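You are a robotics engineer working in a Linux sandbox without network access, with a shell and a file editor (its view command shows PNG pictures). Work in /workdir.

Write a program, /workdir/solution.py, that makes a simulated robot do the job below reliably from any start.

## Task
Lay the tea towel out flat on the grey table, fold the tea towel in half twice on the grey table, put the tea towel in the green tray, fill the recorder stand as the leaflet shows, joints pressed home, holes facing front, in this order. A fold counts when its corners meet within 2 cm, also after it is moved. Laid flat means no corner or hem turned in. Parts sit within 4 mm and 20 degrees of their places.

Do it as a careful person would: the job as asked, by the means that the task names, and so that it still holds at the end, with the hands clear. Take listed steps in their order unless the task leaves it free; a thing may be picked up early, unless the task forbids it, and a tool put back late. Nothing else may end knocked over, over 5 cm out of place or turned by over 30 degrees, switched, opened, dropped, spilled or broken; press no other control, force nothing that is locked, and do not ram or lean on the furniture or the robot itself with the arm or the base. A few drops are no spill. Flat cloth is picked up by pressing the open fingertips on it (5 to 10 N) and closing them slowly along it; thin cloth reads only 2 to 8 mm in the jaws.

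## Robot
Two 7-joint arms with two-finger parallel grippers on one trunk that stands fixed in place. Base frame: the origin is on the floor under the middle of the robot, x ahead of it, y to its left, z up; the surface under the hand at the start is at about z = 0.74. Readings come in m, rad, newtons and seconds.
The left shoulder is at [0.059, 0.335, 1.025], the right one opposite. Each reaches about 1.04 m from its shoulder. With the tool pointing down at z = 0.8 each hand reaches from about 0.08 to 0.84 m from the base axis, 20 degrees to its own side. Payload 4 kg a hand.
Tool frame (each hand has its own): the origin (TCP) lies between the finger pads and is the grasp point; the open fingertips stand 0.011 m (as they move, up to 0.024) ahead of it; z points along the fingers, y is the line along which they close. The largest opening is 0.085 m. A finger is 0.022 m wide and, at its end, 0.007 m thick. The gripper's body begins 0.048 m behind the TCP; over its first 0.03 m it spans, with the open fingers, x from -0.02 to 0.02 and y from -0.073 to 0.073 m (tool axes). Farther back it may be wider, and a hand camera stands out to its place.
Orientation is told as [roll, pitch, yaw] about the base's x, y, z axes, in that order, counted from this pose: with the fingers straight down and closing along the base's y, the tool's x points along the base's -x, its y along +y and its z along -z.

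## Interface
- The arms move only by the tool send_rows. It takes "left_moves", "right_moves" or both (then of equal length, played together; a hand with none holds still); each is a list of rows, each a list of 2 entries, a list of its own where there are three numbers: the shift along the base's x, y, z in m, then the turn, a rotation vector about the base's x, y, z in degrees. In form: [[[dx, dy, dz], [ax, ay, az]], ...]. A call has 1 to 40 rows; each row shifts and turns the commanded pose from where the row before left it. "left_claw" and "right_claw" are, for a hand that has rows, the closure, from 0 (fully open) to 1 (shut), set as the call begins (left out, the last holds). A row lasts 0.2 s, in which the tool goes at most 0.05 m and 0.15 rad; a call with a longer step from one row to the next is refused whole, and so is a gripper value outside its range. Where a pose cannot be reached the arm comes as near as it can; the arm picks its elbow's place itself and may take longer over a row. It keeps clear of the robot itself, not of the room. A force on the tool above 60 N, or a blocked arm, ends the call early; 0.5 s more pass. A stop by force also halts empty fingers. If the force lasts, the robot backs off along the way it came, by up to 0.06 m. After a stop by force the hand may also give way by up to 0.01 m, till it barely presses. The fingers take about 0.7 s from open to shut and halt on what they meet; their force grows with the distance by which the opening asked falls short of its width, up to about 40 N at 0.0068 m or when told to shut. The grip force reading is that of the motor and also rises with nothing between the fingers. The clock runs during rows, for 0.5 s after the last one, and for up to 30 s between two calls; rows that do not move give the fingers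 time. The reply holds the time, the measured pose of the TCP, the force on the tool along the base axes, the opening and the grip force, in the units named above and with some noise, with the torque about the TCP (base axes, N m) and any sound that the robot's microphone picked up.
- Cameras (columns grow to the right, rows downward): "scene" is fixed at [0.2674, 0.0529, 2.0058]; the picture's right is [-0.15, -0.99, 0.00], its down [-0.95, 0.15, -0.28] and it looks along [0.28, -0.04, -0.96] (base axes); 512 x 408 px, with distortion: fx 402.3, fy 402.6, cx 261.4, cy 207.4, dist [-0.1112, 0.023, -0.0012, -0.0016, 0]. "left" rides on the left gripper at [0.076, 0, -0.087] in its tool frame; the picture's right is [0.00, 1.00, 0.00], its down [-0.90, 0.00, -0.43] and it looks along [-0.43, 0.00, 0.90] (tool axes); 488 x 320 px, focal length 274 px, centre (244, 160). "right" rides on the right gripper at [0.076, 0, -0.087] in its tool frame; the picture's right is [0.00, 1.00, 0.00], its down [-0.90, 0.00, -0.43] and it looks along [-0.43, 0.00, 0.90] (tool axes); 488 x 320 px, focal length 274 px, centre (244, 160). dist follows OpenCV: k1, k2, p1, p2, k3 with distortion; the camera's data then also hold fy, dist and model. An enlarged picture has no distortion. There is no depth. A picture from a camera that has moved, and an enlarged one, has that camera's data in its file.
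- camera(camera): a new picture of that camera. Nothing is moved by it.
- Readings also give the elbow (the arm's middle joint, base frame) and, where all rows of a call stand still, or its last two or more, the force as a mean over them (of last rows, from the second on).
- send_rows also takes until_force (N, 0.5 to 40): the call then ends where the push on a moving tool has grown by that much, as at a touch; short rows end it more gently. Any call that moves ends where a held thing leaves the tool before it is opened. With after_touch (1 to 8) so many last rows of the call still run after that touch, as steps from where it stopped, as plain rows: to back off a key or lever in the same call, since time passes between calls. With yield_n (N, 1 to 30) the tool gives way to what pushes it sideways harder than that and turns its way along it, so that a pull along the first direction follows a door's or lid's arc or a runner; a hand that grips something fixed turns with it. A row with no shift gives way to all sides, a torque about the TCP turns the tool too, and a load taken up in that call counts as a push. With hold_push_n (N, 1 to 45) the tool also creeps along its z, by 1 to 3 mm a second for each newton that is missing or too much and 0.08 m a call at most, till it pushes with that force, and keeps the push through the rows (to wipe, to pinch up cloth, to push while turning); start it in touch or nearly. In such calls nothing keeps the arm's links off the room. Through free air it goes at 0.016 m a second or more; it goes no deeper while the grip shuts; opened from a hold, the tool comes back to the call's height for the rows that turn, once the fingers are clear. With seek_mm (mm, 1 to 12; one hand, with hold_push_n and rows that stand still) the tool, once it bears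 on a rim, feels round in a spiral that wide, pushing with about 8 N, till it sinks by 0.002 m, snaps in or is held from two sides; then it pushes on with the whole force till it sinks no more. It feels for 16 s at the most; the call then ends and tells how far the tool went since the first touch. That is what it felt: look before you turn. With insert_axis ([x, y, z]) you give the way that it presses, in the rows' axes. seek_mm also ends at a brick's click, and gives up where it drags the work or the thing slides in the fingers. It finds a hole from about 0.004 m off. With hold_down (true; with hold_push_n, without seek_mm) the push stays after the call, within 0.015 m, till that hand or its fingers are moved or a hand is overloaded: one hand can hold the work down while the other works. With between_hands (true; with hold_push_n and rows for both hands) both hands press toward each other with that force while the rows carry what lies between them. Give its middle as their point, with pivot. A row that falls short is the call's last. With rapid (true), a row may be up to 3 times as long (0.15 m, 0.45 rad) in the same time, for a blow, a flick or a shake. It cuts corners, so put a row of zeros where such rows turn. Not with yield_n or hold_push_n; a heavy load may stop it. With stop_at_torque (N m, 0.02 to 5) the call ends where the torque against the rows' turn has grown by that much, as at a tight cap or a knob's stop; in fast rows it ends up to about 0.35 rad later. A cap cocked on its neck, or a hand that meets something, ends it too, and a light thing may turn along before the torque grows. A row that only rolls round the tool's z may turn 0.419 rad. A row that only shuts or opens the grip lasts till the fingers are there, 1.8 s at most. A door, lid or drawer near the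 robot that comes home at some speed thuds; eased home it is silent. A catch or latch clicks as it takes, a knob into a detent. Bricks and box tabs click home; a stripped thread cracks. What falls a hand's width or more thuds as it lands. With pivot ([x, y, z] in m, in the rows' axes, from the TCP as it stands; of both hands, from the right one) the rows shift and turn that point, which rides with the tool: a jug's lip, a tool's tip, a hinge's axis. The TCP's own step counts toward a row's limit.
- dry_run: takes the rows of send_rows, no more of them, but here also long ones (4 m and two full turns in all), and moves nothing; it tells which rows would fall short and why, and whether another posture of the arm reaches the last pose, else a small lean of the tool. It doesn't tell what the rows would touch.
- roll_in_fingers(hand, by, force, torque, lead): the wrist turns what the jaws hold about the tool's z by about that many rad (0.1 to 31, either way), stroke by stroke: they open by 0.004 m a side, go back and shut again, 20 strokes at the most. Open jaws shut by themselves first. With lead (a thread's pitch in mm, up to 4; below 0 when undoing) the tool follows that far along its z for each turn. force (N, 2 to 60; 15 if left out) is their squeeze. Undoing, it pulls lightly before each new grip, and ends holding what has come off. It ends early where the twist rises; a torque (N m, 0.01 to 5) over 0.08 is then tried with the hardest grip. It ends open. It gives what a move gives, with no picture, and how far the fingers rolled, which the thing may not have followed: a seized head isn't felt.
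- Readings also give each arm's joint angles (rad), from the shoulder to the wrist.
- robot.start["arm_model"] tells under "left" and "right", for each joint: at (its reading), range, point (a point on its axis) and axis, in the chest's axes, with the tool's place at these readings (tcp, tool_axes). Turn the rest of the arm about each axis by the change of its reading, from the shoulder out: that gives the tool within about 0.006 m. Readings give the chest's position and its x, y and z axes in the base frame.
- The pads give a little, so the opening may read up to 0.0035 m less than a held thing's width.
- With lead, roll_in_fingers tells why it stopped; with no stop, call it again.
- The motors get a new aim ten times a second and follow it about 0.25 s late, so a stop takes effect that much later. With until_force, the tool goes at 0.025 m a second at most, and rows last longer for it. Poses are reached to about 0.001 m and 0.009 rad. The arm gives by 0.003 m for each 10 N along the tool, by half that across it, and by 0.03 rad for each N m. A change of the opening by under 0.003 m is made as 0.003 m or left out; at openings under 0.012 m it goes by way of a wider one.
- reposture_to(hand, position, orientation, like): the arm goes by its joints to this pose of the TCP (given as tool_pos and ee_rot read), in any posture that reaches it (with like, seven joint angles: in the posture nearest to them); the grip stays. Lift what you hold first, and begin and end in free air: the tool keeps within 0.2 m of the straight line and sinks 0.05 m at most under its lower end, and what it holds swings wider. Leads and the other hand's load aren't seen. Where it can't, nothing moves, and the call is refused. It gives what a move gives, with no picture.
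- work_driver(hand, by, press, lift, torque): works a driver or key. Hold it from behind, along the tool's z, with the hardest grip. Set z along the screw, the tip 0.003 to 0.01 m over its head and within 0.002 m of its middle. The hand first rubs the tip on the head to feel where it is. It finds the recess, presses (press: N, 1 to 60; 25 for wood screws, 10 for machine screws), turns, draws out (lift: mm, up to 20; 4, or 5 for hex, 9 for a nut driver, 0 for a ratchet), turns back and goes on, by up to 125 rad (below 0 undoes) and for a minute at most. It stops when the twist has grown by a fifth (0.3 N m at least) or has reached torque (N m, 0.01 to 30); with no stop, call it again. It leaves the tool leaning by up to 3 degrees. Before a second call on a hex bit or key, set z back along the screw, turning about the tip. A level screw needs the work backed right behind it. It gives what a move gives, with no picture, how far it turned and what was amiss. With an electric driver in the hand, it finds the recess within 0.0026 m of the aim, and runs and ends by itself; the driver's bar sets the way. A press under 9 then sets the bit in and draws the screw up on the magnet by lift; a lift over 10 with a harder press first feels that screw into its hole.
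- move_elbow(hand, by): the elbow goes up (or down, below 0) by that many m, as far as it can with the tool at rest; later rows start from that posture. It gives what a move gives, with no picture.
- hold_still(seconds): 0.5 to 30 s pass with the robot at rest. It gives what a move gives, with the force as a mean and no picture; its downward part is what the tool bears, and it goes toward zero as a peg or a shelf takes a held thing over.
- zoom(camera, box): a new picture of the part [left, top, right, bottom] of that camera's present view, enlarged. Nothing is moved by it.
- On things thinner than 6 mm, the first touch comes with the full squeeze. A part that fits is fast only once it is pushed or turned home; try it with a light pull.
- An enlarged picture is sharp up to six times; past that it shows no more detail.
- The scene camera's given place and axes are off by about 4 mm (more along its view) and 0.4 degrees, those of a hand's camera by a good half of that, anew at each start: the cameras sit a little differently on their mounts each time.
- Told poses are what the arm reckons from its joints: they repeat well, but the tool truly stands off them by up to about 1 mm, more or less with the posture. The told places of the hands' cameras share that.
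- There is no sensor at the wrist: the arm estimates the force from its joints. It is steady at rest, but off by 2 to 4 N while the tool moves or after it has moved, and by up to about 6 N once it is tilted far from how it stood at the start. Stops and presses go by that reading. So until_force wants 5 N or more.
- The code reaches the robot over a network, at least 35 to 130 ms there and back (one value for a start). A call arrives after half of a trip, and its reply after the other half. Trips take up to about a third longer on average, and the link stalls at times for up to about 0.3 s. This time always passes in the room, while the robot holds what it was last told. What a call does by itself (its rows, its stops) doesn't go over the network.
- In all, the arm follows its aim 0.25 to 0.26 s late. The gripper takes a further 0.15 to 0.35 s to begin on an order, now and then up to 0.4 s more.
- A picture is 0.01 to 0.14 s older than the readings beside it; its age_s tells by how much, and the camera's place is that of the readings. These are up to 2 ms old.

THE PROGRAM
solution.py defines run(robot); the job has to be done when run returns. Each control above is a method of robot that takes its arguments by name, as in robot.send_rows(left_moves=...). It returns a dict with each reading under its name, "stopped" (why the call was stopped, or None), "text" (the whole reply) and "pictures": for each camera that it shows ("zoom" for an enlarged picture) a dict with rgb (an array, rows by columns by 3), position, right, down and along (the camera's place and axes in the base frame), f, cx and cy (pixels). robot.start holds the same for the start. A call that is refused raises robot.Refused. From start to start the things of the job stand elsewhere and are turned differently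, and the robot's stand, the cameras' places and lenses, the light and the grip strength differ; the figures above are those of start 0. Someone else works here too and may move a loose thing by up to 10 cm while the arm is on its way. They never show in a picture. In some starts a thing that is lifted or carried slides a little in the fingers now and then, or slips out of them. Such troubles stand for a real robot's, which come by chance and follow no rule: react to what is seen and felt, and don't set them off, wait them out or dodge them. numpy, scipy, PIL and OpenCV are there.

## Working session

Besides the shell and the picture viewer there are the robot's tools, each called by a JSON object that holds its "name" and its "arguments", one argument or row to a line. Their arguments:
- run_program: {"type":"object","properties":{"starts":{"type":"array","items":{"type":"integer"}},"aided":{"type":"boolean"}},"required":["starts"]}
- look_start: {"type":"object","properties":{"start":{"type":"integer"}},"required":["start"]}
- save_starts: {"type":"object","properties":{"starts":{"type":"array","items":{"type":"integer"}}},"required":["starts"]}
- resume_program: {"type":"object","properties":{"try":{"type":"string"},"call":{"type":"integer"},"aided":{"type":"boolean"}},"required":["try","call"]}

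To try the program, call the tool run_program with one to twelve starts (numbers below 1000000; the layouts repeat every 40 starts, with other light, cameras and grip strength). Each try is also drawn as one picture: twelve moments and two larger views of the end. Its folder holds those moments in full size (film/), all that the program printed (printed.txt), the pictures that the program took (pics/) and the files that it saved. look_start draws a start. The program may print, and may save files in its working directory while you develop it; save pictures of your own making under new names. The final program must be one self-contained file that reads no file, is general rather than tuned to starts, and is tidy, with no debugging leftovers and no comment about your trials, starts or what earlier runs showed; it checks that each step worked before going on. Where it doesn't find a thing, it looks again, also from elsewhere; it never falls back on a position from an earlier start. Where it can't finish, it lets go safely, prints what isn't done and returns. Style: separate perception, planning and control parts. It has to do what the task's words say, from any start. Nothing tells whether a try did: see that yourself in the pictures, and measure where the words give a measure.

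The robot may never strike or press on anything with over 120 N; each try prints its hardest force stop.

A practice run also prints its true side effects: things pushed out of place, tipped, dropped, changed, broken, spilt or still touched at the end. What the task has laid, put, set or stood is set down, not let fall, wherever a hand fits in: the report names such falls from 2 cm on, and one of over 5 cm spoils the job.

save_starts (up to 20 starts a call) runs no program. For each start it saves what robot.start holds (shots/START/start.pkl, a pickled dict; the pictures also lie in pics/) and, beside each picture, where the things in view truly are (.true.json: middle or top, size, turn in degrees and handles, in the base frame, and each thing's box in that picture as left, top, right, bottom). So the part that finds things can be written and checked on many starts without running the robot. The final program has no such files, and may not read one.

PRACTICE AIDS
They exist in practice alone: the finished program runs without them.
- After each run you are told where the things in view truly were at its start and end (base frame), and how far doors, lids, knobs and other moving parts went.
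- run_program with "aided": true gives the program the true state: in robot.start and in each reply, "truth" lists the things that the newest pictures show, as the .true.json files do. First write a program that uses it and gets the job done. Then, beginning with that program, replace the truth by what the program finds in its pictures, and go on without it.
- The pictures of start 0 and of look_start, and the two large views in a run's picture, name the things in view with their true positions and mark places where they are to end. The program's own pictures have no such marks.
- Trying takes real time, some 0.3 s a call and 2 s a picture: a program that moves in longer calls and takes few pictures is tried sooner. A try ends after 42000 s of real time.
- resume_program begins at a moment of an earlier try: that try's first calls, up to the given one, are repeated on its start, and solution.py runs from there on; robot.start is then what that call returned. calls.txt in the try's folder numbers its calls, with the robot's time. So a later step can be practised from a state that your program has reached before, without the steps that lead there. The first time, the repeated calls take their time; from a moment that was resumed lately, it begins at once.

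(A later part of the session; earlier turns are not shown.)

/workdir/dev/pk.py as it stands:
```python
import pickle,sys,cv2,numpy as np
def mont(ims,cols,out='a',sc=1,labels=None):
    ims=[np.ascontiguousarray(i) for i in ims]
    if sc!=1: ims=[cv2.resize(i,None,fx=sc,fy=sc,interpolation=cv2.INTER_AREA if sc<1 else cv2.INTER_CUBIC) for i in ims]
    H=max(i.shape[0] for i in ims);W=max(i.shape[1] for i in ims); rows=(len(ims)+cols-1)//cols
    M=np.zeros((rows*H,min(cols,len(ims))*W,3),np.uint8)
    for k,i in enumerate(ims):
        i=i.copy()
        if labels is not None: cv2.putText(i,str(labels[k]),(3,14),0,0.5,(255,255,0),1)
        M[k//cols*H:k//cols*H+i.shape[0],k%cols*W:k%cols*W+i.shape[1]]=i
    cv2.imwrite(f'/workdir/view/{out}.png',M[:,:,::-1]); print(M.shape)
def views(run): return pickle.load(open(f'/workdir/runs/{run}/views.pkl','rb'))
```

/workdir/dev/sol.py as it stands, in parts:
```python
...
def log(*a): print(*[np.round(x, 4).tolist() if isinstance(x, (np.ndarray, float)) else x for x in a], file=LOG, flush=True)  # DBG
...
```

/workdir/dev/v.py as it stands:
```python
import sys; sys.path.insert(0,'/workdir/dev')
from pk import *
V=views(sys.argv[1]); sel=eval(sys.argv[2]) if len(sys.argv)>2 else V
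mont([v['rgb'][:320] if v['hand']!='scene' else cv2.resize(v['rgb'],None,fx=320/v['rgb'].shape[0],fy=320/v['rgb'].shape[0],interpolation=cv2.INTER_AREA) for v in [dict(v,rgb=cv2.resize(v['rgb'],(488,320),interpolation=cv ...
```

{"name": "resume_program", "arguments": {
  "try": "075_start9",
  "call": 126,
  "aided": true
}}

```text
start 9: the program ran to its end; ended at 311 s after 32 calls; force stops 0; side effects: none; picture: runs/076_start9/film.png
truly, at the start (base frame, m): tea towel middle [0.536, 0.098, 0.762], its own corners [[0.444, 0.037, 0.75], [0.486, 0.097, 0.741], [0.679, 0.073, 0.741], [0.475, 0.19, 0.741]], 24% lying open; grey table top [0.594, 0.045, 0.74], turned -94.0 degrees; towel tray top [0.505, 0.41, 0.744], turned -123.0 degrees; recorder stand middle [0.486, -0.129, 0.765], turned -83.0 degrees; cleaning rod middle [0.602, -0.411, 0.855], turned -91.0 degrees; cream foot joint middle [0.409, -0.345, 0.781], turned -91.0 degrees; red foot joint middle [0.352, -0.394, 0.781], turned 139.0 degrees; blue foot joint middle [0.345, -0.344, 0.781], turned -91.0 degrees; cream middle joint middle [0.471, -0.415, 0.835], turned -91.0 degrees; cream head joint middle [0.537, -0.348, 0.811], turned -91.0 degrees; red middle joint middle [0.535, -0.416, 0.835], turned -91.0 degrees; red head joint middle [0.473, -0.347, 0.811], turned -91.0 degrees; blue middle joint middle [0.601, -0.35, 0.835], turned -91.0 degrees; blue head joint middle [0.407, -0.413, 0.811], turned -91.0 degrees; drying board middle [0.472, -0.381, 0.759], turned -91.0 degrees; leaflet middle [0.762, -0.326, 0.873], turned -90.0 degrees
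truly, at the end (base frame, m): tea towel middle [0.5, 0.22, 0.746], its own corners [[0.534, 0.318, 0.743], [0.584, 0.302, 0.741], [0.503, 0.313, 0.768], [0.535, 0.319, 0.741]], 23% lying open; grey table top [0.594, 0.045, 0.74], turned -94.0 degrees; towel tray top [0.472, 0.533, 0.744], turned -94.0 degrees; recorder stand middle [0.486, -0.129, 0.765], turned -83.0 degrees; cream foot joint middle [0.409, -0.345, 0.781], turned -91.0 degrees; red foot joint middle [0.352, -0.394, 0.781], turned 139.0 degrees; blue foot joint middle [0.345, -0.344, 0.781], turned -91.0 degrees; cream middle joint middle [0.471, -0.415, 0.835], turned -91.0 degrees; cream head joint middle [0.537, -0.348, 0.811], turned -91.0 degrees; red middle joint middle [0.535, -0.416, 0.835], turned -91.0 degrees; red head joint middle [0.473, -0.347, 0.811], turned -91.0 degrees; blue head joint middle [0.407, -0.413, 0.811], turned -91.0 degrees; drying board middle [0.472, -0.381, 0.759], turned -91.0 degrees; leaflet middle [0.762, -0.326, 0.873], turned -90.0 degrees
```

```bash
cd /workdir; cat > dev/lg.sh <<'E'
#!/bin/bash
# compact log: lg.sh RUN [tail]
tail -${2:-999} /workdir/runs/$1/log.txt | sed -E 's/ e\[[^]]*\]//g; s/, /,/g; s/([^0-9])0\./\1./g; s/^ +//' | awk '/^C /{ if ($0!=last) print "   " $0; last=$0; next} {print}' | cut -c1-${3:-200}
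E
chmod +x dev/lg.sh; dev/lg.sh 076_start9; python dev/v.py 076_start9 'V' 4 .85
```

```text
[[.9987,-.0399,-.0312],[-.0506,-.787,-.6149],[-.0,.6157,-.788]]
#1 t276 l<[.2779,.324,.8128] y177 l38@-93> F[.1,-.2,.1] g.0605  
   C [[554,305,3],[275,320,-16],[273,320,-22],[556,307,1],.761]
#2 t278 l<[.2784,.3244,.7478] y177 l38@-93> F[1.0,1.0,-.3] g.0605  
#4 t279 l<[.2765,.3005,.748] y177 l38@-93> F[2.2,1.6,-1.6] g.0605  
   C [[554,305,3],[275,318,-16],[272,314,-21],[556,307,1],.761]
#6 t280 l<[.2716,.3003,.7776] y177 l38@-93> F[.7,-1.0,-.8] g.0605  
   C [[554,305,3],[267,318,14],[262,315,11],[556,307,1],.761]
#8 t282 l<[.2726,.3086,.7755] y177 l38@-93> F[2.0,-.3,-1.1] g.0451  
   C [[554,305,3],[267,319,14],[263,315,11],[556,307,1],.761]
#9 t282 l<[.273,.3146,.7725] y177 l38@-93> F[1.6,.0,-1.0] g.0304  
   C [[554,305,3],[267,318,14],[262,313,10],[556,307,1],.761]
#10 t284 l<[.2732,.3221,.7682] y177 l38@-93> F[.7,1.2,-.7] g.0151  
   C [[554,305,3],[267,319,14],[262,314,10],[556,307,1],.761]
#11 t284 l<[.2719,.3272,.7634] y177 l39@-93> F[-.1,.4,-1.2] g.0023  
   C [[548,310,3],[265,319,13],[261,315,7],[550,312,1],.762]
#13 t286 l<[.313,.321,.8253] y221 l38@-93> F[-.5,1.7,-3.0] g.0023 r<[.3142,.1502,.8307] y149 l4@91> F[.9,.7,-1.1] g.0023  
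   C [[545,312,3],[309,310,77],[304,303,74],[547,314,1],.822]
[-25.0,34.0,12.0,131.0,-45.0,54.0,37.0] [70.0,43.0,15.0,87.0,-16.0,49.0,-79.0]
#16 t289 l<[.4097,.3121,.8555] y264 l38@-93> F[.9,-3.4,-1.9] g.0023 r<[.401,.1448,.8582] y122 l8@86> F[-1.8,3.3,-.5] g.0023  
   C [[540,313,3],[409,300,108],[408,290,107],[542,315,1],.85]
[-10.0,36.0,22.0,115.0,-48.0,67.0,-19.0] [63.0,43.0,21.0,81.0,-23.0,54.0,-93.0]
#19 t291 l<[.5052,.3076,.8334] y308 l38@-94> F[-.2,-4.4,-.8] g.0023 r<[.4882,.1336,.8358] y94 l12@88> F[-.9,6.0,-.4] g.0023  
   C [[540,313,3],[507,297,85],[512,287,83],[541,315,1],.829]
[-3.0,47.0,28.0,98.0,-55.0,75.0,-69.0] [55.0,50.0,24.0,73.0,-33.0,56.0,-108.0]
#22 t293 l<[.5478,.3123,.7777] y352 l38@-93> F[.3,-4.3,3.4] g.0023 r<[.5237,.1243,.7784] y67 l15@88> F[-.2,5.6,2.6] g.0023  
   C [[538,312,2],[550,304,27],[560,298,22],[540,313,1],.779]
[.0,58.0,34.0,91.0,-63.0,78.0,-109.0] [52.0,56.0,25.0,73.0,-43.0,51.0,-124.0]
CALLS 26
#27 t294 l<[.5457,.31,.7791] y352 l37@-93> F[.6,1.7,-.6] g.0176 r<[.5228,.1212,.7738] y67 l14@88> F[-.6,.2,-.4] g.0185  
   C [[533,318,2],[547,306,32],[560,287,27],[534,319,1],.786]
#28 t296 l<[.5474,.3357,.7821] y352 l38@-93> F[2.6,1.2,-1.2] g.0176 r<[.5232,.1237,.8075] y67 l15@85> F[-.6,-.8,-1.2] g.0185  
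   C [[534,318,3],[584,302,1],[503,313,28],[535,319,1],.786]
#29 t297 l<[.5493,.3733,.8289] y352 l38@-93> F[.1,.4,-2.5] g.0176 r<[.5216,.108,.8651] y67 l15@85> F[-.8,1.0,-2.1] g.0185  
#30 t303 r<[.42,-.3701,1.1004] y180 l0@-90> F[-.3,.7,-.2] g.0185  
#31 t311 l<[.423,.2134,1.1112] y180 l25@-0> F[.3,1.2,-1.8] g.0848  
SEE area .0262 sides [.1908,.1618,.1959,.1032] fault .0168 skew .031
TRUE open .23 top .786 03 12 01 23 02 13 [2,86,52,42,40,51]
(816, 1660, 3)
```

View /workdir/view/a.png

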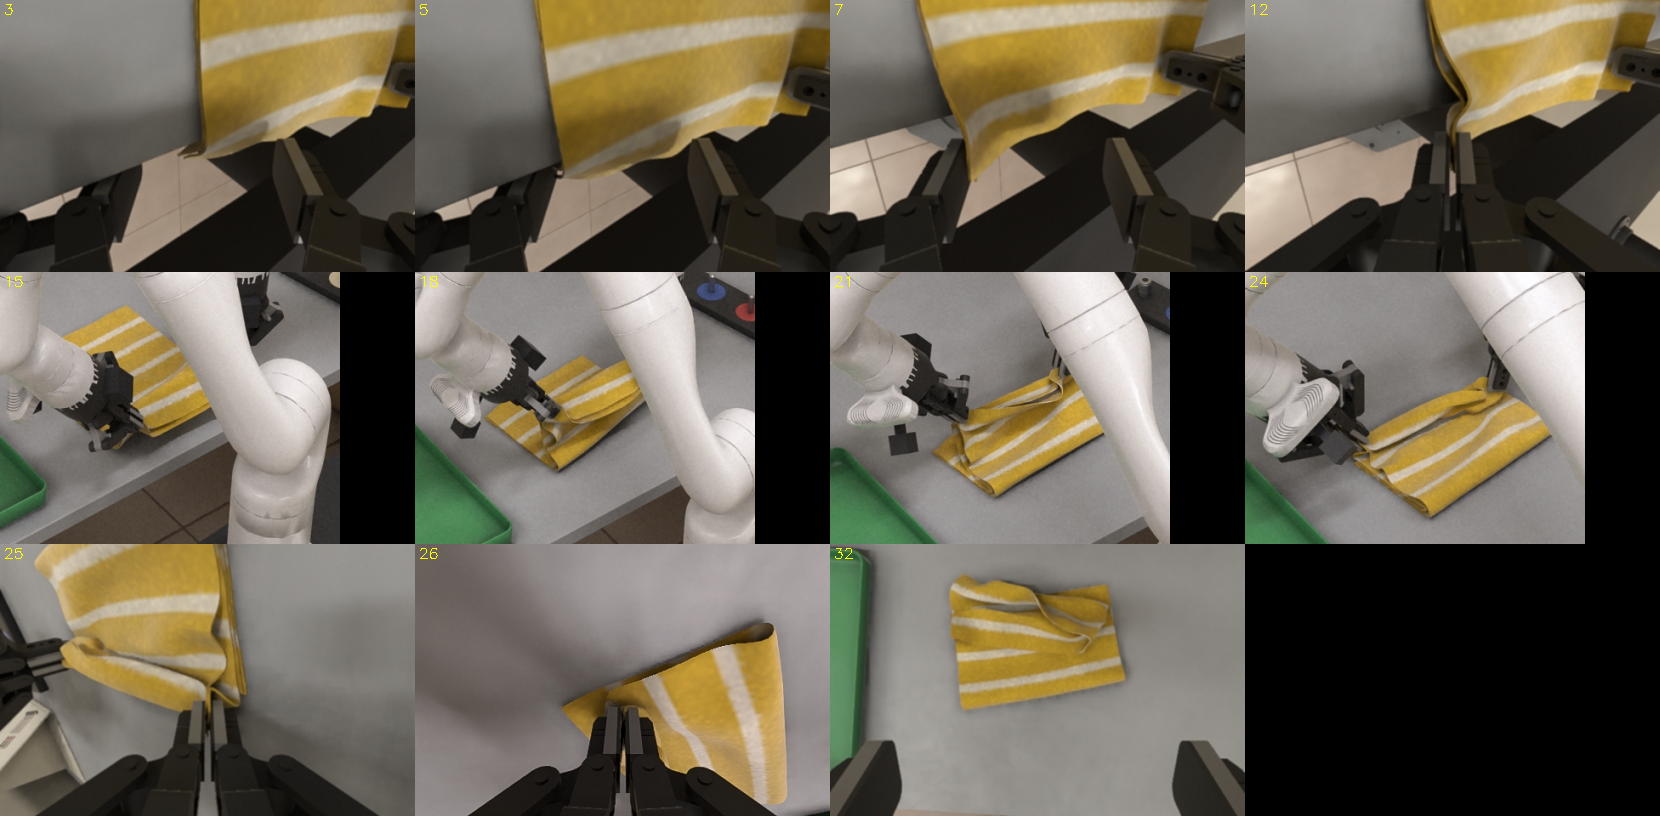

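```bash
cd /workdir && wc -l src/*.py
```

```text
    89 src/00_head.py
   132 src/10_picture.py
   176 src/20_scene.py
   168 src/30_towel.py
   254 src/40_parts.py
   254 src/50_reach.py
    54 src/55_scene.py
   271 src/60_cloth.py
   149 src/65_grasps.py
   124 src/70_arms.py
    62 src/75_survey.py
   319 src/80_towel.py
   300 src/90_recorder.py
  2352 total
```

```bash
cd /workdir && cat src/80_towel.py
```

```text
STANDBY = Pose([0.42, -0.37, 1.1], 180)
LIGHT_PRESS, PRESS, FIRM_PRESS = 6, 8, 11
EVENLY = dict.fromkeys(HANDS, np.zeros(2))
SWEEP_OPENING = 0.07


class TowelJob(Worker):
    """Lays the towel out, folds it twice and puts it in the tray."""

    def __init__(self, arms, scene):
        super().__init__(arms, scene)
        self.lane = towel_lane(scene)
        self.place = self.lane.world([0.27, -0.08])

    def run(self):
        """Returns what is left undone."""
        home, undone = self.scene.tray, []
        try:
            self.slide_tray(tray_berth(self.scene.table))
            self.fold_into_tray()
        except Trouble as trouble:
            undone.append(f'the towel does not lie folded in the tray ({trouble})')
        try:
            self.let_go()
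            self.slide_tray(home)
        except Trouble as trouble:
            undone.append(f'the tray is not back in its place ({trouble})')
        return undone

    def fold_into_tray(self, tries=4):
        for attempt in range(1, tries + 1):
            try:
                if attempt > 1:
                    self.let_go()
                    self.shake_out()
                flat = self.square_up(self.spread())
                half = self.turn_half(self.fold(flat, FIRST_FOLD, HALF_SIZE))
                return self.stow(self.fold(half, SECOND_FOLD, QUARTER_SIZE))
            except Trouble as trouble:
                log('TROUBLE', trouble)  # DBG
                if attempt == tries:
                    raise

    def withdraw_right(self):
        left, right = (self.arms.pose(hand) for hand in HANDS)
        if left.p[1] - right.p[1] < ELBOW_ROOM:
            self.travel('left', beside(left, right))
        if not self.arms.arrived({'right': STANDBY}):
            self.travel('right', STANDBY)

    def see(self, size=0.6, distance=0.52):
        """Looks at the towel from above, and again where it is if the picture does not show all of it."""
        self.withdraw_right()
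        elsewhere, in_part = [self.scene.table.world([-0.05, y]) for y in (0.05, 0.3, -0.15)], False
        for _ in range(6):
            target = at_height(self.place - 0.1 * size * self.lane.axes[0], CLOTH_Z)
            above = self.look('left', target, 180, 0, distance, size)
            towel = above and Towel([above], Frame(self.place, self.lane.angle))
            if towel and towel.area > 0.01:
                self.place = towel.centre
                if in_part or above.shows(above.pixels(at_height(self.place + 1.04 * (towel.outline - self.place), CLOTH_Z))).all():
                    self.tell(towel)  # DBG
                    return towel
                in_part = True
            elif elsewhere:
                self.place = elsewhere.pop(0)
            size, distance = 0.6, 0.54
        raise Trouble('the towel was not found')

    def tell(self, towel):  # DBG
        s, T = towel.sheet(), self.arms.truth.get('tea towel'); log('SEE area', towel.area, 'sides', s.sides, 'fault', s.fault, 'skew', abs(s.skew))  # DBG
        if T: C = np.array(T['own_corners']); log('TRUE open', T['lies_open'], 'top', T['top_z'], '03 12 01 23 02 13', [int(1000 * length(C[i] - C[j])) for i, j in ((0, 3), (1, 2), (0, 1), (2, 3), (0, 2), (1, 3))])  # DBG
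  # DBG
    def see_from_aside(self, towel):
        pose, target, turn = self.arms.pose('left'), at_height(towel.centre, CLOTH_Z), turned([1, 0, 0], -16)
        aside = Pose.of(target + turn @ (pose.p - target), turn @ pose.axes)
        if in_reach('left', aside):
            self.arms.go({'left': aside})
            towel.aside = self.arms.close_up('left', target, 0.5)

    def slide_tray(self, goal):
        """Slides the tray by its rim, first across the table and then along it, or back the same way."""
        self.withdraw_right()
        table = self.scene.table
        for _ in range(4):
            tray = self.see_tray()
            if length(tray.origin - goal.origin) < 0.015 and abs(tray.angle - goal.angle) < 6:
                return
            inner, outer = sorted((table.local(frame.origin) for frame in (tray, goal)), key=lambda place: place[1])
            poses = tray_slide([tray, Frame(table.world([inner[0], outer[1]]), table.angle), goal])
            self.travel('left', poses[0].backed(0.05), but='tray', opening=0.03)
            if not self.arms.move({'left': poses[0]}, until_force=10):
                self.arms.stay(['left'], opening=0)
                if self.arms.gap('left') > 0.0008:
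                    self.arms.move(*({'left': pose} for pose in poses[1:]), step=0.02)
                self.arms.stay(['left'], opening=0.02)
            self.lift_off(['left'])
        raise Trouble('the tray did not slide')

    def see_tray(self):
        for place, distance in ((self.scene.tray.origin, 0.48), (self.scene.table.world([-0.08, 0.38]), 0.58)):
            picture = self.look('left', at_height(place, TABLE_Z), 180, 0, distance)
            tray = picture and find_tray([picture], self.scene.table)
            log('tray', tray, self.arms.truth.get('green tray', {}).get('centre'))  # DBG
            if tray:
                self.scene.tray = tray
                return tray
        raise Trouble('the tray was not found')

    def lift_off(self, hands, by=0.06):
        self.arms.move({hand: self.arms.pose(hand).backed(by) for hand in hands}, step=0.02)

    def press(self, poses, opening, force):
        """Brings the fingertips down on the cloth and presses."""
        poses = {hand: pose.backed(finger_reach(opening) - finger_reach(0)) for hand, pose in poses.items()}
        above = {hand: pose.backed(0.08) for hand, pose in poses.items()}
        left, right = above.get('left', REST['left']), above.get('right', STANDBY)
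        self.travel('left', beside(left, right), opening=opening)
        if 'right' in poses:
            self.travel('right', right, hand_balls(opening), opening=opening)
        self.arms.move(above, poses, step=0.025)
        if not self.arms.arrived(poses, 0.03):
            raise Trouble('a hand did not get down to the towel')
        self.arms.stay(poses, 3, hold_push_n=force)

    def work_jaws(self, toward, start, end, force):
        """Closes or opens pressing jaws slowly. The finger on the side that `toward` points to, if any, stays in its place."""
        openings = np.linspace(start, end, int(abs(end - start) / 0.012) + 2)
        for before, opening in zip(openings, openings[1:]):
            rows = {hand: [[[*(way * (before - opening) / 4), 0], [0, 0, 0]]] * 2 for hand, way in toward.items()}
            self.arms.send(rows, opening=opening, hold_push_n=force)

    def drag(self, legs, opening=DRAG_OPENING, force=LIGHT_PRESS):
        """Presses the fingertips on the cloth, slides it through the legs and lifts the hands off."""
        if legs is None:
            raise Trouble('the towel cannot be slid from where it lies')
        self.press(legs[0], opening, force)
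        sunk = {hand: self.arms.pose(hand).p - pose.p for hand, pose in legs[0].items()}
        self.arms.move(*({hand: leg[hand].shifted(sunk[hand]) for hand in leg} for leg in legs[1:]), step=0.01, rest=1,
                       hold_push_n=force)
        self.lift_off(legs[0])
        self.place = np.mean([pose.p[:2] for pose in legs[-1].values()], 0)

    def carry(self, legs, step):
        """Takes hanging cloth through the legs; if it slips from one hand, the other still lays it down."""
        try:
            self.arms.go(*legs, step=step)
        except Trouble as trouble:
            log('TROUBLE carrying', trouble)  # DBG
            apart = [sum(length(self.arms.pose(hand).p - pose.p) for hand, pose in leg.items()) for leg in legs]
            self.arms.go(*legs[int(np.argmin(apart)):], step=step)

    def let_go(self):
        """Lowers whatever hangs from the hands onto the lane, opens them and lifts them off."""
        poses = {hand: self.arms.pose(hand) for hand in HANDS if self.arms.gap(hand) < 0.015}
        if any(self.arms.gap(hand) > 0.0008 and pose.p[2] > TOUCH_Z + 0.06 for hand, pose in poses.items()):
            shift = at_height(self.lane.world([0.25, 0]), TOUCH_Z + 0.03) - np.mean([pose.p for pose in poses.values()], 0)
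            self.arms.move({hand: pose.shifted(shift) for hand, pose in poses.items()}, step=0.025)
        self.arms.stay(HANDS, opening=0.04)
        low = [hand for hand in HANDS if self.arms.pose(hand).p[2] < TOUCH_Z + 0.05]
        if low:
            self.lift_off(low)

    def shake_out(self):
        """Lets the towel hang from a single corner, so that its folds fall open, and lays it down."""
        self.lay_out(any_corner(self.see(), self.scene.obstacles('tray')), 1)

    def spread(self):
        """Straightens a short hem, lays the towel out by it and smooths it, until it lies flat; returns it as seen then."""
        lane, line, facing, last = self.lane, hem_line(self.lane), 1, None
        for _ in range(15):
            towel = self.see()
            if towel.is_flat():
                return towel.sheet()
            self.see_from_aside(towel)
            obstacles, hem = self.scene.obstacles(), best_hem(towel, lane, 0 if last == 'smoothed' else facing)
            if hem is None:
                break
            facing, x, askew = hem.facing, lane.local(hem.frame.origin)[0], wrap(hem.frame.angle - lane.angle)
            if last == 'laid':
                to = HEM_MARGIN + TOWEL_SIZE[0] * (facing > 0)
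            else:
                to = np.clip(x + 0.03, 0.28, line) if facing > 0 else np.clip(x - 0.03, HEM_MARGIN, 0.1)
            grips, legs = hem.grips(obstacles), hem.straightening(Frame(lane.world([to, 0]), lane.angle), obstacles)
            log('HEM', facing, last, 'x', round(x, 2), round(askew), [(round(c.inward), round(c.sharp, 2), round(c.free, 2)) for c in map(hem.corners.get, HANDS)], grips and grips['left'].laid_yaw, bool(legs), 'off', [int(1000 * np.linalg.norm(np.array(self.arms.truth['tea towel']['own_corners'])[:, :2] - c.tip, axis=1).min()) for c in map(hem.corners.get, HANDS) if self.arms.truth])  # DBG
            if last == 'straightened':
                if grips is None:
                    break
                self.lay_out(grips, facing)
                last = 'laid'
            elif legs and -50 < askew < 100 and facing * (x - to) < 0.06:
                self.drag(legs, 0)
                self.place, last = lane.world([to - 0.17 * facing, 0]), 'smoothed' if last == 'laid' else 'straightened'
            else:
                goal = lane.world([to - facing * length(hem.frame.origin - towel.centre), 0])
                self.drag(dragging(towel.centre, goal, -np.clip(askew, -100, 100), obstacles))
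                last = None
        raise Trouble('the towel does not lie flat')

    def lay_out(self, grips, facing):
        """Pinches the towel's tips, lifts it until it hangs free, lays it along the lane and lets the tips out again."""
        lane, hands = self.lane, list(grips)
        self.press({hand: grip.pose for hand, grip in grips.items()}, PINCH_OPENING, PRESS)
        self.work_jaws({hand: heading(grip.inward) for hand, grip in grips.items()}, PINCH_OPENING, 0, PRESS)
        self.lift_off(hands, 0.05)
        tips = [self.arms.pose(hand).backed(-FINGERTIP).p[:2] for hand in hands]
        legs = laying(grips, length(tips[0] - tips[-1]), facing, lane)
        self.carry(legs[:3], 0.025)
        self.arms.stay(hands, 3)
        self.spy()  # DBG
        self.carry(legs[3:], 0.025)
        self.arms.stay(hands, 3, hold_push_n=LIGHT_PRESS)
        self.work_jaws({hand: heading(lane.angle + grip.laid_inward) for hand, grip in grips.items()}, 0, PINCH_OPENING, LIGHT_PRESS)
        self.lift_off(hands)
        self.place = lane.world([0.2, 0])

    def square_up(self, sheet):
        """Pulls the weave square, for the corners of a skewed towel cannot meet."""
        for _ in range(3):
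            legs = squaring(sheet, self.scene.obstacles())
            if abs(sheet.skew) > 0.006 and legs:
                self.drag(legs, 0, FIRM_PRESS)
                sheet = self.see().sheet()
        return sheet

    def fold(self, sheet, bite, size):
        """Lifts the towel's middle line so that the halves hang together, and lays it down; returns it as seen then."""
        legs = self.take_crease(sheet, bite)
        self.lift_off(HANDS, 0.02)
        self.carry(legs[1:7], 0.02)
        self.arms.stay(HANDS, 3)
        self.carry(legs[7:], 0.015)
        self.arms.stay(HANDS, opening=0.04)
        self.lift_off(HANDS)
        self.place = (legs[-1]['left'].p + legs[-1]['right'].p)[:2] / 2 - (size[0] / 2 - 0.06) * self.lane.axes[0]
        return self.see_folded(size)

    def take_crease(self, sheet, bite):
        """Pinches both ends of the middle line, again if a layer is missing; returns the legs of the fold."""
        for _ in range(3):
            legs = folding(sheet.frame, sheet.size, bite, self.lane, self.scene.obstacles())
            if legs is None:
                raise Trouble('the middle of the towel is out of reach')
            self.pinch_ridge(legs[0], bite)
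            if all(bite.thinnest < self.arms.gap(hand) < bite.thickest for hand in HANDS):
                return legs
            self.arms.stay(HANDS, 5, opening=0.01, hold_push_n=FIRM_PRESS)
            self.work_jaws(EVENLY, 0.01, bite.opening + 0.006, FIRM_PRESS)
            self.lift_off(HANDS)
            sheet = self.see().sheet()
        raise Trouble('the middle of the towel could not be pinched')

    def pinch_ridge(self, poses, bite):
        """Raises a ridge with a narrow bite; double cloth is then bitten wider, so that the inner layer is caught too."""
        self.press(poses, NARROW_BITE, bite.force)
        if bite.opening > NARROW_BITE:
            self.work_jaws(EVENLY, NARROW_BITE, 0.018, bite.force)
            self.work_jaws(EVENLY, 0.018, 0.04, bite.force)
            self.lift_off(HANDS, 0.03)
            self.press(poses, bite.opening, bite.force)
            self.work_jaws(EVENLY, bite.opening, 0.012, bite.force)
            self.arms.stay(HANDS, 2, opening=0, hold_push_n=bite.force)
        else:
            self.work_jaws(EVENLY, NARROW_BITE, 0.012, bite.force)
            self.lift_off(HANDS, 0.008)
            self.arms.stay(HANDS, 2, opening=0)
        for hand in HANDS: self.arms.close_up(hand, self.arms.pose(hand).p - .01 * UP, .1)  # DBG

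    def see_folded(self, size):
        """The towel's outline, which is too large for the size if the corners do not meet."""
        sheet = self.see(size.max() + 0.14, 0.48).sheet()
        if not sheet.measures(size, 0.02, 0.015):
            raise Trouble('the corners do not meet')
        return sheet

    def turn_half(self, sheet):
        self.drag(turning(sheet.frame, self.lane, self.scene.obstacles()))
        return self.see(0.5).sheet()

    def stow(self, sheet):
        """Turns the crease toward the tray, gathers it up and draws the towel low over the rim."""
        tray, middle = self.see_tray(), sheet.frame
        self.drag(dragging(middle.origin, tray.world([0, -0.27]), wrap(tray.angle + 90 - middle.angle), self.scene.obstacles()))
        self.gather_crease()
        way = ((-0.19, 0.05), (-0.07, 0.05), (-0.005, 0.047), (0.005, 0.03), (0.005, 0.016))
        self.carry([{'left': Pose(at_height(tray.world([0, y]), TABLE_Z + FINGERTIP + height), tray.angle + 180)}
                    for y, height in way], 0.01)
        self.work_jaws({'left': -tray.axes[1]}, 0.008, 0.06, LIGHT_PRESS)
        self.lift_off(['left'])
        self.press({'left': Pose(at_height(tray.world([0, 0.025]), TOUCH_Z + 0.008), tray.angle + 270)}, DRAG_OPENING, LIGHT_PRESS)
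        self.lift_off(['left'])
        self.place = tray.origin
        corners = self.see_folded(QUARTER_SIZE).corners
        if box_distance(*self.see_tray().local(corners).T, TRAY_SIZE).max() > 0:
            raise Trouble('the towel hangs over the rim')

    def gather_crease(self):
        """One finger holds the layers down while the other sweeps the crease up against it."""
        for _ in range(3):
            sheet = self.see_folded(QUARTER_SIZE)
            crease = Frame(sheet.middles[1], bearing(sheet.corners[0] - sheet.corners[1]) + 90)
            pose = pinch_pose('left', crease.world([0.008 - SWEEP_OPENING / 2, 0]), crease.angle, 180)
            if pose is None:
                break
            self.press({'left': pose}, SWEEP_OPENING, PRESS)
            self.work_jaws({'left': -crease.axes[0]}, SWEEP_OPENING, 0, PRESS)
            if self.arms.gap('left') > 0.004:
                return self.lift_off(['left'], 0.02)
            self.work_jaws({'left': -crease.axes[0]}, 0.008, SWEEP_OPENING, PRESS)
            self.lift_off(['left'])
        raise Trouble('the folded towel could not be pinched')

    def spy(self):  # DBG
        arms = self.arms; r = arms.robot; c = r.camera(camera='scene')['pictures']['scene']; arms.calls += 1  # DBG
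        d = (arms.pose('left').p + arms.pose('right').p) / 2; d[2] = (d[2] + .74) / 2; h = d[2] - .62; d = d - c['position']  # DBG
        u, v = np.array([c['cx'], c['cy']]) + c['f'] * np.array([d @ c['right'], d @ c['down']]) / (d @ c['along']); h *= c['f'] / (d @ c['along']); H, W = c['rgb'].shape[:2]  # DBG
        with contextlib.suppress(Exception): arms.keep('scene', r.zoom(camera='scene', box=[int(np.clip(a, 0, m)) for a, m in zip((u - 1.3 * h, v - h, u + 1.3 * h, v + h), (W, H, W, H))]))  # DBG
```

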